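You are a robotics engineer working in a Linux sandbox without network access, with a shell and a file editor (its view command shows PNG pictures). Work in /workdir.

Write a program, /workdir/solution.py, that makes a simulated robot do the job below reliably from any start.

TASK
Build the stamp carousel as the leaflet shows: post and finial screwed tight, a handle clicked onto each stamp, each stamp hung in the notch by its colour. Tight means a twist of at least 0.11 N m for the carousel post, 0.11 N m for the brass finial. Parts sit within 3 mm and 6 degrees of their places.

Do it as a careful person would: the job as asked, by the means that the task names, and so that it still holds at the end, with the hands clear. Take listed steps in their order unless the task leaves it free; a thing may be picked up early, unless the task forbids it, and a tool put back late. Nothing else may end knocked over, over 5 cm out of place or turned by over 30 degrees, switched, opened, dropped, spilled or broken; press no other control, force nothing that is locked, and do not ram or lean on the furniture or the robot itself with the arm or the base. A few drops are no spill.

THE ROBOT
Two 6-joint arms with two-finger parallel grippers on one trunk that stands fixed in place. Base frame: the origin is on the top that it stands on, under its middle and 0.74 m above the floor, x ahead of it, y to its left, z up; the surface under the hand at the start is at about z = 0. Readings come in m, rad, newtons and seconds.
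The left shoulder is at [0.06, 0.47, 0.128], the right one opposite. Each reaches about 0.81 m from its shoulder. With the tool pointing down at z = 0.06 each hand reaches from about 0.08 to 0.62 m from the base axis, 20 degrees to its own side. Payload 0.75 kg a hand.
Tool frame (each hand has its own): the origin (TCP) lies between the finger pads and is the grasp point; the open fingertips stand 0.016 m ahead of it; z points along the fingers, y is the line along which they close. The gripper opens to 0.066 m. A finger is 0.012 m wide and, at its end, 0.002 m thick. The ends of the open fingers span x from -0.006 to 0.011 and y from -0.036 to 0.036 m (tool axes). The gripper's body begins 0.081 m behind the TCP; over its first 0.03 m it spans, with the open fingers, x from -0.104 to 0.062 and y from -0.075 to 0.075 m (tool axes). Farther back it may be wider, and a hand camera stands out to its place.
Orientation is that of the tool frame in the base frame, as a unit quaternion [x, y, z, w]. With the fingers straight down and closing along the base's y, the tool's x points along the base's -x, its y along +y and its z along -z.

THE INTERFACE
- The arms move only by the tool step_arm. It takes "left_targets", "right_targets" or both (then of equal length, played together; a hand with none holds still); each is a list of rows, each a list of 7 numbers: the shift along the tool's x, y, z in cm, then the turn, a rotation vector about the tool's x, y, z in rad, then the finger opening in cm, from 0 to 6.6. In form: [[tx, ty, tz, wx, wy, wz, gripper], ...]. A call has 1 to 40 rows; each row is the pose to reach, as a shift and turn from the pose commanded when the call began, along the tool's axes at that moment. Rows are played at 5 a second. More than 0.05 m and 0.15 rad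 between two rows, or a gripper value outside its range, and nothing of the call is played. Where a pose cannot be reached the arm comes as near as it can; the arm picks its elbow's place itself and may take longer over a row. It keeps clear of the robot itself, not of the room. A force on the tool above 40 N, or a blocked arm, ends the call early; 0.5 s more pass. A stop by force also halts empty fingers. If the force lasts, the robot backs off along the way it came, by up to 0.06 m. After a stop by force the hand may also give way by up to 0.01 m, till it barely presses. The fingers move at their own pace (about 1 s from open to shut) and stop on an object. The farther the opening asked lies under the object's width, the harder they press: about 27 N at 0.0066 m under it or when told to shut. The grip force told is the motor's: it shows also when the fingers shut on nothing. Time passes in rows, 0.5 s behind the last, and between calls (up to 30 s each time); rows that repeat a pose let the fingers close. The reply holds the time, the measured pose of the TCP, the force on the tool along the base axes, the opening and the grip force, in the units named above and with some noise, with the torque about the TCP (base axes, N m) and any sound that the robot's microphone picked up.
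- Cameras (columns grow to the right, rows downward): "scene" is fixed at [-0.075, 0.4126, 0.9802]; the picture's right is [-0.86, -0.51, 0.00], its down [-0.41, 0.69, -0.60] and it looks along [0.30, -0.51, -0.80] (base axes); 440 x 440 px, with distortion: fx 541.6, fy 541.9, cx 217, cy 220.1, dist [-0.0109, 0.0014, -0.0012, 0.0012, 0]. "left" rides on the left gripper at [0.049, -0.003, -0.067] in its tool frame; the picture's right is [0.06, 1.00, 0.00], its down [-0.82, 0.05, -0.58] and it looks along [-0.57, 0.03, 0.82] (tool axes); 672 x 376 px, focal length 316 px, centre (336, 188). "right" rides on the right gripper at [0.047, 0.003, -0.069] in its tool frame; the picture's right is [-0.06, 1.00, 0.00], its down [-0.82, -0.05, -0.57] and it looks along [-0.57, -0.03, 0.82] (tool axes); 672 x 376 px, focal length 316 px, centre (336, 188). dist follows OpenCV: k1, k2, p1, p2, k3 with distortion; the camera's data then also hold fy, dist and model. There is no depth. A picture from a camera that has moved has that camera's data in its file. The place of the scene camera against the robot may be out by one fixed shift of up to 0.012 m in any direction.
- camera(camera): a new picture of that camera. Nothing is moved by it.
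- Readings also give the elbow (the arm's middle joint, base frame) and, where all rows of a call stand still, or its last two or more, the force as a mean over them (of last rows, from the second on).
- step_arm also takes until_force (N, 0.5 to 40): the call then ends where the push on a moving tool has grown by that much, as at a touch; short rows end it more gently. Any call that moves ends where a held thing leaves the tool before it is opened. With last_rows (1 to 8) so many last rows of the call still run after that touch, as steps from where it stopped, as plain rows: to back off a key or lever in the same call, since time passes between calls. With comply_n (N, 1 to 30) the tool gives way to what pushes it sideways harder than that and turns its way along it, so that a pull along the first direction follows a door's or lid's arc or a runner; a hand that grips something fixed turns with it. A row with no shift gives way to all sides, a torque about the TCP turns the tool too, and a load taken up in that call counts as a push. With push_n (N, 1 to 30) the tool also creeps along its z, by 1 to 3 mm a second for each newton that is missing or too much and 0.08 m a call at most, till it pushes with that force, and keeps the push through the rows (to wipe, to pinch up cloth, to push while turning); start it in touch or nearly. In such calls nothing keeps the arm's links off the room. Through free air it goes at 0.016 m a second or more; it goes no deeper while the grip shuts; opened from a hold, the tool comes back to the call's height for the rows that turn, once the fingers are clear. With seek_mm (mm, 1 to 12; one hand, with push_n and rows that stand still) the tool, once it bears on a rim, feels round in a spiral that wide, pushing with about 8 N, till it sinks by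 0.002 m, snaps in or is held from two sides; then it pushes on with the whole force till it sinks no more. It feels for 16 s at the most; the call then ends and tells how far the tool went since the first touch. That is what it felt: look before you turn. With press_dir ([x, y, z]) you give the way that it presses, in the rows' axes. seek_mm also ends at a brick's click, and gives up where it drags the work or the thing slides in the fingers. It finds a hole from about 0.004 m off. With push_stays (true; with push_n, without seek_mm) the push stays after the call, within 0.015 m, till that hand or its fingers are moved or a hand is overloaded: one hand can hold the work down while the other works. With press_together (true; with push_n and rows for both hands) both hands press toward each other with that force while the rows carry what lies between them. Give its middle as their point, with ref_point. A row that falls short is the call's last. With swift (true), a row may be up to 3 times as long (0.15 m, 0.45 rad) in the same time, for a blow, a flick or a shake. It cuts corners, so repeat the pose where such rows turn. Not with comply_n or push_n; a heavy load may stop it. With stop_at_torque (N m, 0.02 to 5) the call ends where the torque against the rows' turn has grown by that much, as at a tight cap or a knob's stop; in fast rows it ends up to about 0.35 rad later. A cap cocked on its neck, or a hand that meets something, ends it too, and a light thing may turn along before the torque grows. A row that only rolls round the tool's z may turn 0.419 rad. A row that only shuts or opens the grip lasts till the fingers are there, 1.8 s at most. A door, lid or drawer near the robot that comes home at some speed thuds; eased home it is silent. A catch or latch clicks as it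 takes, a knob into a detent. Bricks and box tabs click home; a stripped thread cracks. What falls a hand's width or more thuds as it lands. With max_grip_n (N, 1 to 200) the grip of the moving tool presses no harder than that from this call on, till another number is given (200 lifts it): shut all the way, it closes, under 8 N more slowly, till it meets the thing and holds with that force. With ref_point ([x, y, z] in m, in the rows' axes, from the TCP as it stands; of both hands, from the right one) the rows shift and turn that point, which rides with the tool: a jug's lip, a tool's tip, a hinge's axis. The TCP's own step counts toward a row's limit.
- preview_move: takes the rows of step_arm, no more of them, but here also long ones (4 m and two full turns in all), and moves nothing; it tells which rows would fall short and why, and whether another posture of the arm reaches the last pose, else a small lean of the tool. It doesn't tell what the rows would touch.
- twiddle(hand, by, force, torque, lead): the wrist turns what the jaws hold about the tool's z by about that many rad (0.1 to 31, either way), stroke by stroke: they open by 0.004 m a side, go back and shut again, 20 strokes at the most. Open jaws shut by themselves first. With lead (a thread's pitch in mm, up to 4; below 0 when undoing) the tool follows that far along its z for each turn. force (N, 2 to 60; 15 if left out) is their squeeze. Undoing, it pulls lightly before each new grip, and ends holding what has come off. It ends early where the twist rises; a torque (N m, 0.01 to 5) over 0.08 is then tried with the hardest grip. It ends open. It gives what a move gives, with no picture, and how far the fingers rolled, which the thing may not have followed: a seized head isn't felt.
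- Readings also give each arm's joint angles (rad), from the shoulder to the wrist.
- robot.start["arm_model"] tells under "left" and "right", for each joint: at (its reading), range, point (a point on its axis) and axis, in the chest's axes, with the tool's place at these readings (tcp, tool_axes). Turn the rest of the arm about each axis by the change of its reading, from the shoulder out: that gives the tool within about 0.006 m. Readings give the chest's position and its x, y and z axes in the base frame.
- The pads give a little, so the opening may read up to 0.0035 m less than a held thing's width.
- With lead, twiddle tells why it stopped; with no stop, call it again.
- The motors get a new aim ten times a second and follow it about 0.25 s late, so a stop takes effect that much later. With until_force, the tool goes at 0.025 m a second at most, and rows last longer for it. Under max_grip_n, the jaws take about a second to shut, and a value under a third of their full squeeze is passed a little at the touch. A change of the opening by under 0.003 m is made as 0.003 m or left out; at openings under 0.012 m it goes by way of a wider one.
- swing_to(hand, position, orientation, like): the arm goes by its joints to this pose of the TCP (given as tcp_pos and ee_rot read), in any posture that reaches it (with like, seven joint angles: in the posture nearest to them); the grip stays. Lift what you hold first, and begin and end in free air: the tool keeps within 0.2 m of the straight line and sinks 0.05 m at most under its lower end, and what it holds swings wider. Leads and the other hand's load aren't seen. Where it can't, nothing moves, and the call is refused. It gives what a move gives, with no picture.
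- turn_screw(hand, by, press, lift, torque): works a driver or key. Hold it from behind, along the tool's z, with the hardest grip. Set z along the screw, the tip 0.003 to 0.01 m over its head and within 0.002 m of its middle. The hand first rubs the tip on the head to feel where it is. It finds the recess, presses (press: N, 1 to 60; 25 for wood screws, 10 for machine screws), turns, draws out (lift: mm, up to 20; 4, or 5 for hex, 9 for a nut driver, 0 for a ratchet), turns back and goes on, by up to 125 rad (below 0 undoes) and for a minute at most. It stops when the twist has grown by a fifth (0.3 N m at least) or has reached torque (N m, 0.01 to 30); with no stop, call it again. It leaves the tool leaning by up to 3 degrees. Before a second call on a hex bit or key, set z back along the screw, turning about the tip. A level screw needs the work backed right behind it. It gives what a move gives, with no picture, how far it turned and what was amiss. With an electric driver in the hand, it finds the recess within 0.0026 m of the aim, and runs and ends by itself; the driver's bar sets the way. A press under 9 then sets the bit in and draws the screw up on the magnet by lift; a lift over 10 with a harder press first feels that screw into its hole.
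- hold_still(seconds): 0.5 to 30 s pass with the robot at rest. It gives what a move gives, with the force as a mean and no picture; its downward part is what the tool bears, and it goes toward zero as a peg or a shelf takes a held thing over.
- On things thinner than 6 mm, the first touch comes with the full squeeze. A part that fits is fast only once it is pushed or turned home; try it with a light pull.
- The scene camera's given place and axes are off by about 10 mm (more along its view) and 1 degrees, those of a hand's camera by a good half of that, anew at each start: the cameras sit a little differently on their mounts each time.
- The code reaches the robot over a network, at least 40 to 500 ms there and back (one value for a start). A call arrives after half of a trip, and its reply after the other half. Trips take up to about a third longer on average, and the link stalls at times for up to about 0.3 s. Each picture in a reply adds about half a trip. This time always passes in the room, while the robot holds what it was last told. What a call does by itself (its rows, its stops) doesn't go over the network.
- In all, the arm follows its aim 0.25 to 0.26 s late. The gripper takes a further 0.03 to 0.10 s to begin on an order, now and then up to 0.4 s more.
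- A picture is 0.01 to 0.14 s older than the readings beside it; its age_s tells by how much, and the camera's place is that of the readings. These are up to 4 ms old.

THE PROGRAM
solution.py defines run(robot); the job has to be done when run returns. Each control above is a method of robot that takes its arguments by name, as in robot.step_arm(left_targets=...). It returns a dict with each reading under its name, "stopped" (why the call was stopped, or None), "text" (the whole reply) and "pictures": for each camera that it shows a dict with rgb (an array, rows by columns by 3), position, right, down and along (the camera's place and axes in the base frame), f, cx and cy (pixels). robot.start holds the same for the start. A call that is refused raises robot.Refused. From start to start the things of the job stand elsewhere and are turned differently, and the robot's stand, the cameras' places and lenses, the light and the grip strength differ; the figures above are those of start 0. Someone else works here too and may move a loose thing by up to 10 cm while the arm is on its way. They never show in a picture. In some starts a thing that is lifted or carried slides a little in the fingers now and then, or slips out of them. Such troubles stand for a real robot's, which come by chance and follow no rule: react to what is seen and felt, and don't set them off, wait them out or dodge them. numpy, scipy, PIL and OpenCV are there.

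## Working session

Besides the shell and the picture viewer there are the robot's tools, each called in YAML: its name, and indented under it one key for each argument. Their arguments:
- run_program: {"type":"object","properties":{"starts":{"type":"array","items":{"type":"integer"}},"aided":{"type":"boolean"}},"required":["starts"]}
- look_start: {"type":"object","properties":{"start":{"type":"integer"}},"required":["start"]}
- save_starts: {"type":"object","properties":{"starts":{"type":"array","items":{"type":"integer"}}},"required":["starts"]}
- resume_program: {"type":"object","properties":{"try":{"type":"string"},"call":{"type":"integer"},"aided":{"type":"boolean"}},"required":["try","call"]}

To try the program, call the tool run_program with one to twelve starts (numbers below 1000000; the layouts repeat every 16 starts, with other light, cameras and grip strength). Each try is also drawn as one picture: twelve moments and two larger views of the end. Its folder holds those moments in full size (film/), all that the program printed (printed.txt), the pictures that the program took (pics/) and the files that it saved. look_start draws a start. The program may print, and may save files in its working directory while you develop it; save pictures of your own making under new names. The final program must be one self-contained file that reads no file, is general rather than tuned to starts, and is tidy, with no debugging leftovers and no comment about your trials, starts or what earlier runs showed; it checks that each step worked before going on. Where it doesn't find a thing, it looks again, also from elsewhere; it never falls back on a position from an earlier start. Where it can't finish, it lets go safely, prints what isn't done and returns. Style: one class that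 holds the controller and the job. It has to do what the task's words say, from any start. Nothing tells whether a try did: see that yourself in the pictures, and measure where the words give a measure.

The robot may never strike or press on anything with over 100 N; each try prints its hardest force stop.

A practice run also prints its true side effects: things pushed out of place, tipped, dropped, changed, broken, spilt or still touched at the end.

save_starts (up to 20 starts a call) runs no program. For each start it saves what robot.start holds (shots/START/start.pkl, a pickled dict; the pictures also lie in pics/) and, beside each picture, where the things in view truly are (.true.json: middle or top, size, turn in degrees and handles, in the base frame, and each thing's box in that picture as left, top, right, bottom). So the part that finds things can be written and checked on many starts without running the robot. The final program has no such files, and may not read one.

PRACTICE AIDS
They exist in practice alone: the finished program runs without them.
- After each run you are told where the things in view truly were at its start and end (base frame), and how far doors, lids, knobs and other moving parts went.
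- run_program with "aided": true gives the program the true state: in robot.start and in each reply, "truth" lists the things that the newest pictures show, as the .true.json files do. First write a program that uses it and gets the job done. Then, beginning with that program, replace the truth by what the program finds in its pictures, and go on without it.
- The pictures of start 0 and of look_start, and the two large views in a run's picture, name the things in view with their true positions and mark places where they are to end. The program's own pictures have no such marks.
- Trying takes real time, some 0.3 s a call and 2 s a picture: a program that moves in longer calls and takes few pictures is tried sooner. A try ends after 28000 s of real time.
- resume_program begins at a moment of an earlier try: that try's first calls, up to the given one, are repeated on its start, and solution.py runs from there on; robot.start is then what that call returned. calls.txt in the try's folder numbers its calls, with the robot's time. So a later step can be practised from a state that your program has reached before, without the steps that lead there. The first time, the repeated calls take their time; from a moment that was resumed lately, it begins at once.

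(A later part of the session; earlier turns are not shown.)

View /workdir/v/m.png

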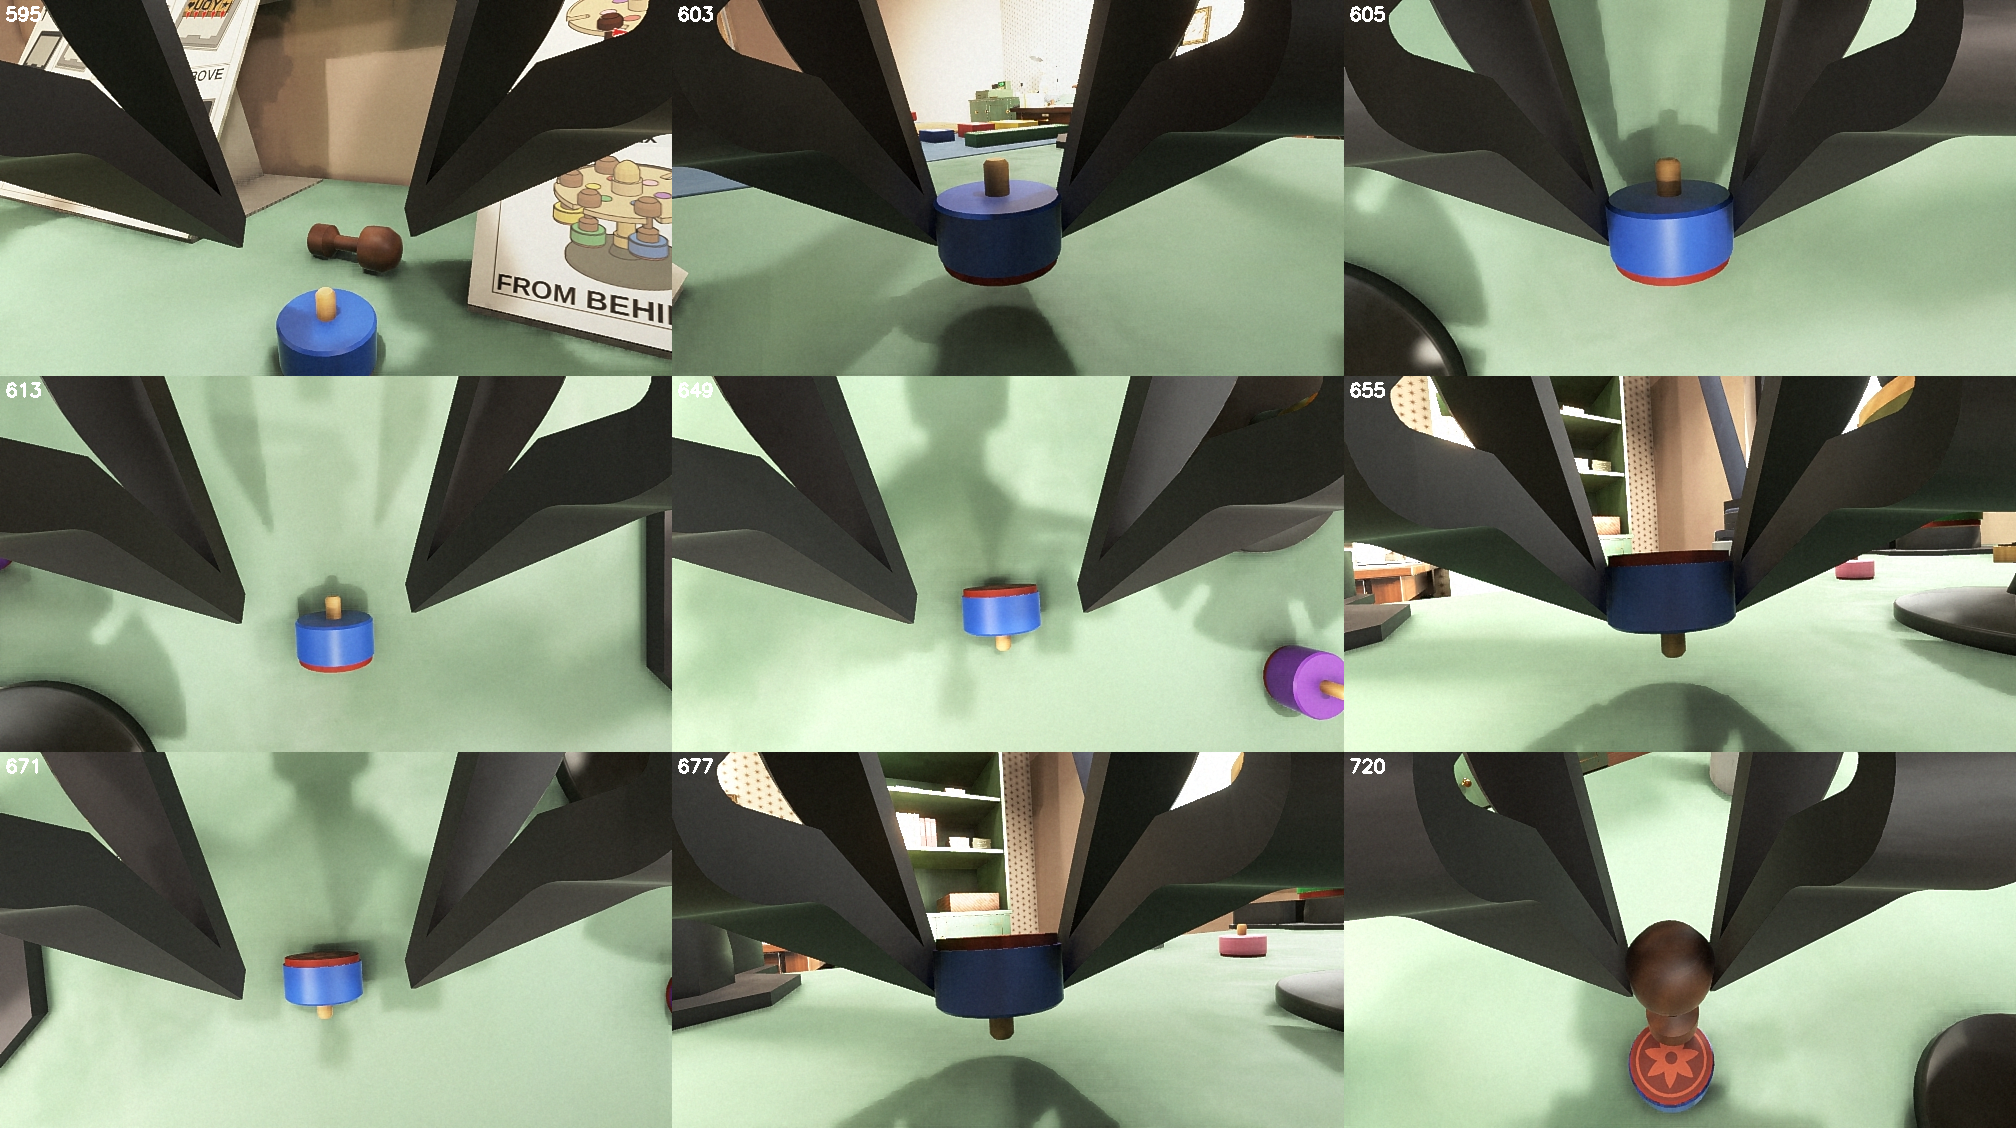

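```bash
cd /workdir && ls src && wc -l src/* && cat src/a_head.py src/c_parts.py
```

```text
a_head.py
b_arm.py
c_parts.py
d_vision.py
e_world.py
f_class.py
g_see.py
h_room.py
i_plan.py
j_move.py
k_look.py
l_hand.py
m_job.py
    82 src/a_head.py
   105 src/b_arm.py
   145 src/c_parts.py
   245 src/d_vision.py
    72 src/e_world.py
    50 src/f_class.py
   230 src/g_see.py
   102 src/h_room.py
   125 src/i_plan.py
   154 src/j_move.py
   118 src/k_look.py
   295 src/l_hand.py
   212 src/m_job.py
  1935 total
"""Builds the stamp carousel: post, wheel and finial onto the foot, then a handle onto each stamp and the stamp into its notch.

All parts are turned bodies, so one outline fit finds them in the pictures of the hand cameras. The same fits calibrate the
arms and the cameras' mounts as the job goes on. Lengths are in metres and angles in radians unless a table says otherwise.
"""
from functools import lru_cache, partial
from types import SimpleNamespace as Record

import cv2
import numpy as np
from scipy.spatial.transform import Rotation

cv2.setNumThreads(1)
UP, FLAT = np.array([0., 0., 1.]), np.array([1., 1., 0.])
NOWHERE = -UP    # the place of a part that is not on the table


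def mm(values, columns=None):
    values = np.array(values, float) / 1000
    return values.reshape(-1, columns) if columns else values


def norm(v):
    return np.linalg.norm(v, axis=-1)


def unit(v):
    v = np.asarray(v, float)
    return v / (norm(v)[..., None] + 1e-12)


def cross(a, b):
    return a[..., [1, 2, 0]] * b[..., [2, 0, 1]] - a[..., [2, 0, 1]] * b[..., [1, 2, 0]]


def among(thing, things):
    return any(thing is other for other in things)


def level(angle):
    """The level unit vector with this heading."""
    return np.array([np.cos(angle), np.sin(angle), 0.])


def heading(v):
    return np.arctan2(v[1], v[0])


def across(axis):
    """Two unit vectors at right angles to the axis and to each other; the first is level."""
    first = unit(cross(UP, axis)) if abs(axis[2]) < .95 else unit(cross(np.array([0., 1., 0.]), axis))
    return np.array([first, cross(axis, first)])


def rotation(vector):
    return cv2.Rodrigues(np.asarray(vector, float))[0]


def rotvec(matrix):
    return Rotation.from_matrix(matrix).as_rotvec()


def turning(first, second):
    """The least rotation that takes the first direction to the second."""
    normal = cross(first, second)
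    return rotation(unit(normal if norm(normal) > 1e-6 else across(first)[0]) * np.arctan2(norm(normal), first @ second))


def rot_y(angle):
    c, s = np.cos(angle), np.sin(angle)
    return np.array([[c, 0, s], [0, 1, 0], [-s, 0, c]])


def rot_z(angle):
    c, s = np.cos(angle), np.sin(angle)
    return np.array([[c, -s, 0], [s, c, 0], [0, 0, 1]])


def facing(yaw, lean=0.):
    """The tool pointing down, with its camera looking toward yaw and its fingers leaning that way."""
    return rot_z(yaw) @ rot_y(np.pi - lean)


# --------------------------------------------------------------------------------------------------------------- the parts

# Hue in degrees, chroma and brightness of each material, as: none below, full from, full up to, none above.
PAINT = {'red': ((-10, -3, 13, 19), (.12, .3, 9, 9), (40, 80, 999, 999)),
         'yellow': ((46, 52, 64, 74), (.16, .4, 9, 9), (70, 140, 999, 999)),
         'green': ((85, 105, 145, 160), (.25, .4, 9, 9), (25, 50, 999, 999)),
         'blue': ((190, 203, 232, 245), (.12, .3, 9, 9), (30, 60, 999, 999)),
         'purple': ((-105, -92, -55, -42), (.1, .28, 9, 9), (30, 60, 999, 999)),
         'pink': ((-62, -45, 12, 26), (.0, .06, .75, .95), (30, 60, 999, 999)),
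         'brass': ((32, 39, 57, 66), (.45, .8, 9, 9), (20, 40, 999, 999)),
         'beech': ((29, 36, 58, 66), (.14, .26, .95, 1.2), (60, 110, 999, 999)),
         'walnut': ((10, 17, 29, 35), (.18, .36, 1.2, 1.5), (12, 25, 180, 230)),
         'black': ((-120, -100, 70, 95), (-1, 0, .32, .45), (-1, 0, 115, 210))}
COLOURS = ('red', 'yellow', 'green', 'blue', 'purple', 'pink')    # the leaflet's order, anticlockwise round the wheel
BOARD_TOP, BLOCK_TOP = .010, .0197
# Heights above the table at which a part meets the pin that it goes onto, comes to rest on it, and ends when it is home.
FITS = {'post': mm([38, 31.2, 26]), 'wheel': mm([132, 96, 96]), 'finial': mm([132, 126.5, 120]), 'handle': mm([29, 20.7, 19.7])}
PITCH = {'post': .00125, 'finial': .001}
DOT = mm([34, 0, 6])                       # where the middle of a colour dot lies on the wheel
NOTCH = mm([58, 0, 66.8])                  # where the handle of a hung stamp stands, from the foot's middle
HOVER = .008                               # how far above that it slides in
SPIRAL = np.array([0 * UP] * 2 + [level(angle) for angle in np.radians([0, 120, 240, 60, 180, 300])])    # where a fit is tried


def part(paint, profile, solids, core, rests, grasp, width):
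    """Lengths in mm, angles in degrees.
    profile: radius and height of its outline; solids: radius, bottom and top of the cylinders that stand for it;
    core: radius and height of its thickest piece; rests: height of the core and tilt in the ways that it may come to rest;
    grasp: the height at which it is taken from above, from the side, and where on the pads (x, and back from the tips);
    width: least and most opening when held."""
    solids = mm(solids, 3)
    ring = np.array([level(a) for a in np.arange(6) * np.pi / 3])
    cuts = [(r, z) for r, low, high in solids if r > .004 for z in np.linspace(low, high, int((high - low) / .016) + 3)[1:-1]]
    rims = [r * level(a) + UP * z for r, low, high in solids for z in (low, high) for a in np.linspace(0, 6.28, 4 + int(r / .004))[1:]]
    return Record(paint=paint, profile=mm(profile, 2), solids=solids, core=mm(core), grasp=mm(grasp), width=mm(width),
                  rests=[(z / 1000, np.radians(tilt)) for z, tilt in rests], rims=np.array(rims),
                  inside=np.concatenate([ring * r * .7 + UP * z for r, z in cuts]),
                  outside=np.concatenate([ring * (r * 1.15 + .005) + UP * z for r, z in cuts]))


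PARTS = {
    'foot': part('black', [0, 0, 60, 0, 60, 6, 58, 7.5, 15.5, 15, 12, 26, 4, 26, 4, 37, 3, 38, 0, 38],
                 [60, 0, 8, 38, 8, 13, 14, 13, 26, 4, 26, 38], (45, 9), [(9, 0)], (33.5, 33.5, 3, 5), (3.5, 10)),
    'post': part('brass', [0, 0, 12, 0, 12, 14, 9, 14, 9, 66, 13, 66, 13, 70, 5, 70, 5, 93, 4, 94, 3, 94, 3, 105, 2, 106, 0, 106],
                 [12, 0, 14, 9, 14, 66, 13, 66, 70, 4.5, 70, 106], (11, 50), [(50, 0), (12.5, 89)], (51, 42, 1, 6), (16, 25)),
    'wheel': part('beech', [0, 0, 75.3, 0, 75.3, 8, 15, 8, 15, 24, 0, 24],
                  [75, 0, 8, 15, 8, 24], (55, 6), [(6, 0)], (17, 17, 2.5, 6), (25, 31)),
    'finial': part('brass', [0, 0, 12.4, 0, 12.4, 11.5, 10.8, 18, 6.7, 23, 1.5, 27, 0, 27],
                   [12.4, 0, 18, 7, 18, 27], (12.4, 11), [(11, 0), (12.4, 90)], (9, 8, 1.5, 5.5), (20, 26)),
    'handle': part('walnut', [0, 0, 10, 0, 10, 11, 4.5, 16, 4.5, 35.2, 11.8, 35.2, 12.5, 39.6, 12.5, 46.8, 10.1, 52, 4.3, 56, 0, 56],
                   [10, 0, 13, 4.5, 13, 35, 12.5, 35, 54], (12.5, 44),
                   [(44, 0), (54, 0), (63.7, 0), (12.5, 86), (22.5, 86), (12.5, 100), (22.5, 72)], (43.2, 43.2, 3, 6.5), (17, 27)),
    **{colour: part(colour, [0, 0, 16.7, 0, 16.7, 2, 18, 2, 18, 19, 17, 19.7, 0, 19.7], [18, 0, 19.7, 3.5, 19.7, 29], (18, 12),
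                    [(12, 0), (22, 0), (18, 90)], (11.5, 11, 3, 7), (31, 37)) for colour in COLOURS},
    'rim': Record(paint='beech', profile=mm([0, 0, 75.3, 0, 75.3, 8, 0, 8], 2), solids=[], core=mm([55, 4])),
    'hub': Record(paint='beech', profile=mm([0, 6, 15, 6, 15, 24, 0, 24], 2), solids=mm([15, 6, 24], 3), core=mm([15, 6])),
    **{colour + ' dot': Record(paint=colour, profile=mm([0, -.01, 8, -.01, 8, 0, 0, 0], 2), solids=[], core=mm([8, 0])) for colour in COLOURS}}


def ramp(x, knots):
    return np.clip(np.minimum((x - knots[0]) / (knots[1] - knots[0]), (knots[3] - x) / (knots[3] - knots[2] + 1e-6)), 0, 1)


def tint(rgb):
    """The colour apart from its brightness, as a complex number."""
    logs = np.log(rgb.astype(np.float32) + 6)
    return logs[..., 0] - (logs[..., 1] + logs[..., 2]) / 2 + .866j * (logs[..., 1] - logs[..., 2])


def shades(rgb):
    """Hue in degrees, chroma and brightness."""
    colour = tint(rgb)
    return np.angle(colour, deg=True), abs(colour), np.maximum(np.maximum(rgb[..., 0], rgb[..., 1]), rgb[..., 2]).astype(np.float32)


def likeness(paint, rgb, leeway=0):
    """How well these pixels fit a material, from 0 to 1. Dark ones, which take on the hue of what lies near, are given leeway."""
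    hues, chromas, values = PAINT[paint]
    hue, chroma, value = shades(rgb)
    middle = (hues[1] + hues[2]) / 2
    off = (hue - middle + 180) % 360 - 180
    by_hue = ramp(middle + off - np.sign(off) * np.minimum(abs(off), leeway * ramp(value, (-1, 0, 100, 170))), hues)
    if paint == 'black':
        by_hue = np.maximum(by_hue, np.clip(2 - chroma / .06, 0, 1))
    return by_hue * ramp(chroma, chromas) * ramp(value, values)


def bare(arm, rgb):
    """Whether these pixels show the mat, by its tint in this arm's camera."""
    change = (tint(rgb) - arm.mat) * np.exp(-2.1j)
    return (change.real > -.065) & (abs(change) < .2)


def solids_of(things):
    """Rows of base point, axis, radius and length."""
    rows = [(*(thing.o + thing.a * low), *thing.a, r, high - low) for thing in things for r, low, high in PARTS[thing.kind].solids]
    return np.array(rows).reshape(-1, 8)


def core_of(thing):
    return thing.o + thing.a * PARTS[thing.kind].core[1]


def top_of(thing):
    return thing.o[2] + (PARTS[thing.kind].rims @ turning(UP, thing.a)[2]).max()


def notch_of(colour):
    return rot_z(COLOURS.index(colour) * np.pi / 3) @ NOTCH


def upright(thing):
    return thing.a[2] > .97


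def solid_distance(points, solids):
    """The distance of each point from the nearest of these cylinders."""
    if not len(solids):
        return np.full(len(points), 1.)
    base, axis, radius, length = solids[:, :3], solids[:, 3:6], solids[:, 6], solids[:, 7]
    along = points @ axis.T - (base * axis).sum(1)
    squared = (points ** 2).sum(1)[:, None] - 2 * points @ base.T + (base ** 2).sum(1)
    out, over = np.sqrt(np.maximum(squared - along ** 2, 0)) - radius, abs(along - length / 2) - length / 2
    return np.where((out > 0) & (over > 0), np.hypot(out, over), np.maximum(out, over)).min(1)


def box_distance(points, box):
    excess = abs((points - box.centre) @ box.axes) - box.half
    return norm(np.maximum(excess, 0)) + np.minimum(excess.max(1), 0)


def hidden(points, eye, solids, margin=.001):
    """Whether one of these cylinders stands between each point and the eye."""
    base, axis, radius, length = solids[:, :3], solids[:, 3:6], solids[:, 6] + margin, solids[:, 7]
    sight = eye - points
    along, rate = points @ axis.T - (base * axis).sum(1), sight @ axis.T + 1e-12
    a = (sight ** 2).sum(1)[:, None] - rate ** 2 + 1e-12
    b = (points * sight).sum(1)[:, None] - sight @ base.T - along * rate
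    c = (points ** 2).sum(1)[:, None] - 2 * points @ base.T + (base ** 2).sum(1) - along ** 2 - radius ** 2
    root = np.sqrt(np.maximum(b * b - a * c, 0))
    bottom, top = -along / rate, (length - along) / rate
    enter = np.maximum(np.maximum((-b - root) / a, np.minimum(bottom, top)), .02)
    return (enter < np.minimum(np.minimum((-b + root) / a, np.maximum(bottom, top)), 1)).any(1)
```

```bash
cd /workdir && cat src/d_vision.py
```

```text
# ------------------------------------------------------------------------------------------------------------ the pictures

# One finger in the tool's axes, y counted from its pad: the corners that bound what it hides, and three of its sharp edges.
FINGER_HULL = mm([7, 0, 16, 0, 0, 16, 8.6, 2.2, 14.5, 15.5, 18, -20.7, 22, 24, -27, 28, 32, -50, 0, 45, -52, -29, 7, -55, -20, 5, -34], 3)
FINGER_EDGES = [(mm([15.41, 17.93, -20.7]), mm([8.56, 2.16, 14.24]), 20), (mm([7.04, -.07, 15.56]), mm([.53, -.13, 15.5]), 5),
                (mm([-2.43, .1, 13.11]), mm([-19.86, 4.99, -34.27]), 20)]
# How far the calibration may be from nought: joint offsets, the camera's shift and turn, and the joints' give under weight.
CAL_SPREAD = np.r_[np.radians([1.2, 1.2, 1.2, 2, 2, 2]), mm([7, 7, 7]), np.radians([.6, .6, .6, .1, .2, .4])]
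AREA = np.array([[-.02, -.62], [.70, .36]])    # where the job's things are looked for


def project(view, points):
    local = (points - view.eye) @ view.R
    return local[..., :2] / np.maximum(local[..., 2:], 1e-3) * view.f + view.centre


def sight(view, pixels):
    return np.c_[(pixels - view.centre) / view.f, np.ones(len(pixels))] @ view.R.T


def sample(image, pixels, border=cv2.BORDER_REPLICATE):
    flat = pixels.reshape(-1, 2)
    padded = np.zeros((len(flat) // 256 + 1, 256, 2), np.float32)
    padded.reshape(-1, 2)[:len(flat)] = np.clip(flat, -9999, 9999)
    values = cv2.remap(image, padded, None, cv2.INTER_LINEAR, borderMode=border)
    return values.reshape(-1, *image.shape[2:])[:len(flat)].reshape(pixels.shape[:-1] + image.shape[2:])


def in_view(view, pixels):
    return sample(view.free, pixels, cv2.BORDER_CONSTANT) > 250


def mount(arm):
    """The camera's place and axes in the tool's frame."""
    return arm.camera[0] + arm.cal[6:9], rotation(arm.cal[9:12]) @ arm.camera[1]


def place_camera(view):
    view.chain = forward(view.arm, view.q + bend(view.arm, view.load))
    shift, turn = mount(view.arm)
    view.eye, view.R = view.chain.p + view.chain.R @ shift, view.chain.R @ turn


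def mask_fingers(view):
    free = np.full(view.image.shape[:2], 255, np.uint8)
    for side in (1, -1):
        corners = (FINGER_HULL + [0, view.width / 2, 0]) * [1, side, 1]
        hull = cv2.convexHull(project(view, view.chain.p + corners @ view.chain.R.T).astype(np.int32))
        cv2.fillConvexPoly(free, hull, 0)
    view.free = cv2.erode(free, np.ones((7, 7), np.uint8), borderValue=0)


def outline(profile, origin, axis, eye, step):
    """Points on the visible outline of a turned body, about step apart, with their outward normals."""
    r, z = profile.T
    height = (eye - origin) @ axis
    toward = eye - origin - height * axis
    distance = norm(toward) + 1e-9
    frame = np.array([toward / distance, cross(axis, toward / distance), axis])
    dr, dz = np.diff(r), np.diff(z)
    length = np.hypot(dr, dz)
    out, up = dz / length, -dr / length
    limit = np.arccos(np.clip((out * r[:-1] - up * (height - z[:-1])) / (np.maximum(out, 1e-9) * distance), -1, 1))
    rows = []
    for i in range(len(length)):
        if 0 < limit[i] < np.pi:
            count = max(1, round(length[i] / step))
            rows += [(i + (k + .5) / count, limit[i], 0) for k in range(count)]
        if i and dr[i - 1] * dz[i] > dz[i - 1] * dr[i]:
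            count = round(abs(limit[i] - limit[i - 1]) * r[i] / step)
            rows += [(i, limit[i - 1] + (limit[i] - limit[i - 1]) * (k + .5) / count, 1) for k in range(count)]
    rows = np.array(rows).reshape(-1, 3)
    index, angle, on_rim = np.r_[rows, rows * [1, -1, 1]].T
    i, c, s, knots = index.astype(int), np.cos(angle), np.sin(angle), np.arange(len(r))
    points = np.c_[c * np.interp(index, knots, r), s * np.interp(index, knots, r), np.interp(index, knots, z)]
    rays = unit([distance, 0, height] - points)
    normals = np.c_[out[i] * c, out[i] * s, up[i]]
    rim = unit(cross(rays, np.c_[-s, c, 0 * c]))
    rim *= np.sign((rim * (normals + np.c_[out[i - 1] * c, out[i - 1] * s, up[i - 1]])).sum(1))[:, None]
    normals = np.where(on_rim[:, None] > 0, rim, normals)
    probes = (points + normals * .0003)[:, None] + rays[:, None] * np.geomspace(.002, np.hypot(z[-1], 2 * r.max()), 18)[:, None]
    seen = ~(np.hypot(probes[..., 0], probes[..., 1]) < np.interp(probes[..., 2], z, r, left=-1, right=-1)).any(1)
    return origin + points[seen] @ frame, normals[seen] @ frame


def edges(view, pixels, normals, paint, reach):
    """The offset along each normal at which the material ends, the edge's contrast, and the likeness just inside it."""
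    steps = np.arange(-reach - 3, reach + 3.1, .5)
    line = pixels[:, None] + normals[:, None] * steps[:, None]
    aside = (normals[:, ::-1] * [.9, -.9])[:, None]
    rgb = sample(view.image, np.array([line - aside, line, line + aside])).astype(np.float32).mean(0)
    like, tone = likeness(paint, rgb, 22), np.sqrt(rgb)
    jump = tone[:, 3:-9] - tone[:, 9:-3]
    contrast = norm(jump - .5 * jump.mean(-1, keepdims=True))
    inner, outer = (like[:, :-12] + like[:, 2:-10]) / 2, (like[:, 10:-2] + like[:, 12:]) / 2
    merit = contrast ** .75 * (.3 + inner) * (1.3 - outer) * np.exp(-.5 * (steps[6:-6] / (reach + 1)) ** 2)
    rows, best = np.arange(len(pixels)), merit.argmax(1)
    window = rgb[rows[:, None], best[:, None] + np.arange(13)]
    levels = (window * unit(window[:, :3].mean(1) - window[:, -3:].mean(1))[:, None]).sum(2)
    slope = levels[:, :-2] - levels[:, 2:]
    slope = np.maximum(slope - .4 * slope.max(1, keepdims=True), 0) + 1e-6
    offsets = steps[6:-6][best] + slope @ np.arange(-2.5, 2.6, .5) / slope.sum(1)
    return offsets, contrast[rows, best], likeness(paint, window[:, [0, 2]], 8).mean(1)


def edge_slopes(view, points, normals, pivot):
    """How each point moves along its normal in the picture as its body shifts and turns about the pivot."""
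    local = (points - view.eye) @ view.R
    gradient = np.c_[normals, -(normals * local[:, :2]).sum(1) / local[:, 2]] * (view.f / local[:, 2:]) @ view.R.T
    return np.c_[gradient, cross(points - pivot, gradient)]


def trace(view, piece, pivot, reach, solids):
    """Holds a part's outline against a picture. None if too little of it shows."""
    model, centre = PARTS[piece.kind], core_of(piece)
    depth = (centre - view.eye) @ view.R[:, 2]
    if depth < .05 or norm(centre - view.eye) > .55 or (abs(project(view, centre) - view.centre) > view.centre + 120).any():
        return None
    points, normals = outline(model.profile, piece.o, piece.a, view.eye, max(3 * depth / view.f, model.core[0] / 14))
    pixels = project(view, points)
    shown = in_view(view, pixels) & ~hidden(points, view.eye, solids)
    if shown.sum() < max(10, .1 * len(shown)):
        return None
    points, pixels, normals = points[shown], pixels[shown], unit((normals[shown] @ view.R)[:, :2])
    offsets, contrast, inner = edges(view, pixels, normals, model.paint, reach)
    sharp = ramp(contrast, (.2, .6, 99, 99)) * ramp(abs(offsets), (-1, 0, 1, 2.2))
    return Record(kind=piece.kind, shown=shown.mean(), size=model.core[0] / depth * view.f,
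                  slopes=edge_slopes(view, points, normals, pivot), offsets=offsets,
                  trust=ramp(contrast, (.15, .5, 99, 99)) * (.3 + .7 * inner), sharp=sharp * ramp(contrast, (-1, 1.5, 99, 99)),
                  score=sharp.mean() * (.4 + .6 * ramp(inner.mean(), (.1, .6, 9, 9))))


def normal_equations(slopes, offsets, trust, scale):
    weights = trust / (1 + (offsets / scale) ** 2)
    return slopes.T @ (slopes * weights[:, None]), slopes.T @ (offsets * weights)


def shifted(piece, pivot, step):
    turn = rotation(step[3:])
    return Record(kind=piece.kind, o=pivot + step[:3] + turn @ (piece.o - pivot), a=turn @ piece.a)


def fit(views, pieces, spread, solids, reaches=(6, 4, 2, 2)):
    """Fits a part, and the pieces that move with it, to their outlines in these pictures.
    spread: how far it may shift along, and turn about, the base's axes; solids: what may hide it."""
    prior = np.diag(np.asarray(spread, float) ** -2) if np.ndim(spread) == 1 else np.linalg.inv(spread)
    moved, traces = np.zeros(6), []
    for reach in reaches:
        pivot = core_of(pieces[0])
        traces = [t for piece in pieces for blinds in [np.r_[solids, solids_of(other for other in pieces if other is not piece)]]
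                  for t in (trace(view, piece, pivot, reach, blinds) for view in views) if t]
        if not traces:
            return None
        slopes, offsets, trust = (np.concatenate([getattr(t, name) for t in traces]) for name in ('slopes', 'offsets', 'trust'))
        step = np.zeros(6)
        for scale in (.6 * reach, .35 * reach, .25 * reach):
            matrix, pull = normal_equations(slopes, offsets - slopes @ step, trust * .3, scale)
            step += np.linalg.solve(matrix + prior, pull - prior @ (moved + step))
        pieces, moved = [shifted(piece, pivot, step) for piece in pieces], moved + step
    return Record(**vars(pieces[0]), pieces=pieces, traces=traces, information=matrix, pull=prior @ moved, moved=moved, size=traces[0].size,
                  score=np.average([t.score for t in traces], weights=[t.shown * t.size for t in traces]), shown=sum(t.shown for t in traces),
                  sharp=np.concatenate([t.sharp for t in traces]))


def plain(found, least=.55):
    """Whether a fit shows its part beyond doubt."""
    return bool(found and found.score > least and found.shown > .4)


def fit_wheel(view, wheel, spread, solids):
    """Fits the wheel by its hub, its rim and its colour dots. The heading of the red notch is None unless a dot shows well."""
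    pieces, frame = [Record(kind=kind, o=wheel.o, a=wheel.a) for kind in ('hub', 'rim')], turning(UP, wheel.a)
    ring = np.array([wheel.o + frame @ rot_z(angle) @ DOT for angle in np.arange(72) * np.pi / 36])
    pixels = project(view, ring)
    rgb, shown = sample(view.image, pixels), in_view(view, pixels) & ~hidden(ring, view.eye, np.r_[solids, solids_of(pieces)])
    votes = sum(np.roll(likeness(colour, rgb) * shown, -12 * k) for k, colour in enumerate(COLOURS))
    votes = sum(np.roll(votes, k) * (3 - abs(k)) for k in range(-2, 3)) / 9
    if votes.max() > .8:
        pieces += [Record(kind=colour + ' dot', o=ring[(votes.argmax() + 12 * k) % 72], a=wheel.a) for k, colour in enumerate(COLOURS)]
    found = fit([view], pieces, spread, solids, (14, 8, 5, 3, 2))
    if found:
        dots = sum(t.score * t.shown for t in found.traces if t.kind.endswith('dot'))
        found.kind, found.yaw = 'wheel', heading(found.pieces[2].o - found.o) if dots > .9 else None
    return found


def guesses(views, kind, rests, count):
    """Poses at which the colours in these pictures suggest such a part, the likeliest first."""
    model = PARTS[kind]
    maps, centres, axes = [], [], []
    for view in views:
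        free = (view.free[::2, ::2] > 0).astype(np.float32)
        like = likeness(model.paint, cv2.GaussianBlur(view.image, (3, 3), 0)[::2, ::2]) * free
        maps.append(np.dstack([like, free]))
        blurred = cv2.GaussianBlur(like, (0, 0), .25 * model.core[0] * view.f / max(1.15 * view.eye[2], .1))
        rows, columns = np.nonzero((blurred == cv2.dilate(blurred, np.ones((7, 7)))) & (blurred > .25))
        best = np.argsort(-blurred[rows, columns])[:30]
        for ray in sight(view, 2. * np.c_[columns[best], rows[best]]):
            for height, tilt in rests:
                centre = view.eye + ray * (height - view.eye[2]) / min(ray[2], -1e-3)
                if norm(centre - view.eye) < .5 and (centre[:2] > AREA[0]).all() and (centre[:2] < AREA[1]).all():
                    for yaw in np.arange(16 if tilt else 1) * np.pi / 8:
                        centres.append(centre)
                        axes.append(level(yaw) * np.sin(tilt) + UP * np.cos(tilt))

    def merit(centres, axes):
        side = unit(cross(axes + [1e-3, 0, 0], UP))
        frames, origins, shares = np.stack([side, cross(axes, side), axes], 1), centres - axes * model.core[1], []
        for probes in (model.inside, model.outside):
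            points, sums = origins[:, None] + probes @ frames, np.zeros((len(origins), 2))
            for view, colours in zip(views, maps):
                near = (norm(centres - view.eye) < .5) & (abs(project(view, centres) - view.centre) < view.centre + 30).all(1)
                sums[near] += sample(colours, project(view, points[near]) / 2, cv2.BORDER_CONSTANT).mean(1)
            shares.append(sums[:, 0] / (sums[:, 1] + .1 * np.sqrt(len(views))))
        return shares[0] - .6 * shares[1]

    if not centres:
        return []
    centres, axes = np.array(centres), np.array(axes)
    order = np.argsort(-merit(centres, axes))
    cells = np.c_[centres[order] / model.core[0], axes[order] * 1.5].round()
    order = order[np.sort(np.unique(cells, axis=0, return_index=True)[1])[:count]]
    centres, axes, rows = centres[order], axes[order], np.arange(len(order))
    for step in max(model.profile[-1, 1], 2 * model.core[0]) * np.array([.2, .12, .07, .035]):
        trials = centres[:, None] + step * np.array([0 * UP] + [level(a + step * 999) for a in np.arange(8) * np.pi / 4])
        merits = merit(trials.reshape(-1, 3), axes.repeat(9, 0)).reshape(-1, 9)
        centres, best = trials[rows, merits.argmax(1)], merits.max(1)
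    return [Record(kind=kind, o=centres[i] - axes[i] * model.core[1], a=axes[i]) for i in np.argsort(-best) if best[i] > .12]


def deepest_shade(views, block):
    """The chroma of the most colourful patches of a block, which tells red from pink however the light bleaches their tops."""
    first, second = across(block.a)
    rim = np.array([.016 * (np.cos(a) * first + np.sin(a) * second) + z * block.a for a in np.arange(24) * np.pi / 12 for z in (.006, .013)])
    pixels = [project(view, block.o + rim) for view in views]
    hue, chroma, _ = shades(np.concatenate([sample(view.image, p)[in_view(view, p)] for view, p in zip(views, pixels)]))
    return np.percentile(np.r_[chroma[abs(hue + 10) < 26], 0], 90)


def overlap(first, second):
    """Whether two parts would claim the same room."""
    inner = first.o + np.outer(np.linspace(.25, .75, 5) * PARTS[first.kind].profile[-1, 1], first.a)
    return solid_distance(inner, solids_of([second])).min() < .002
```

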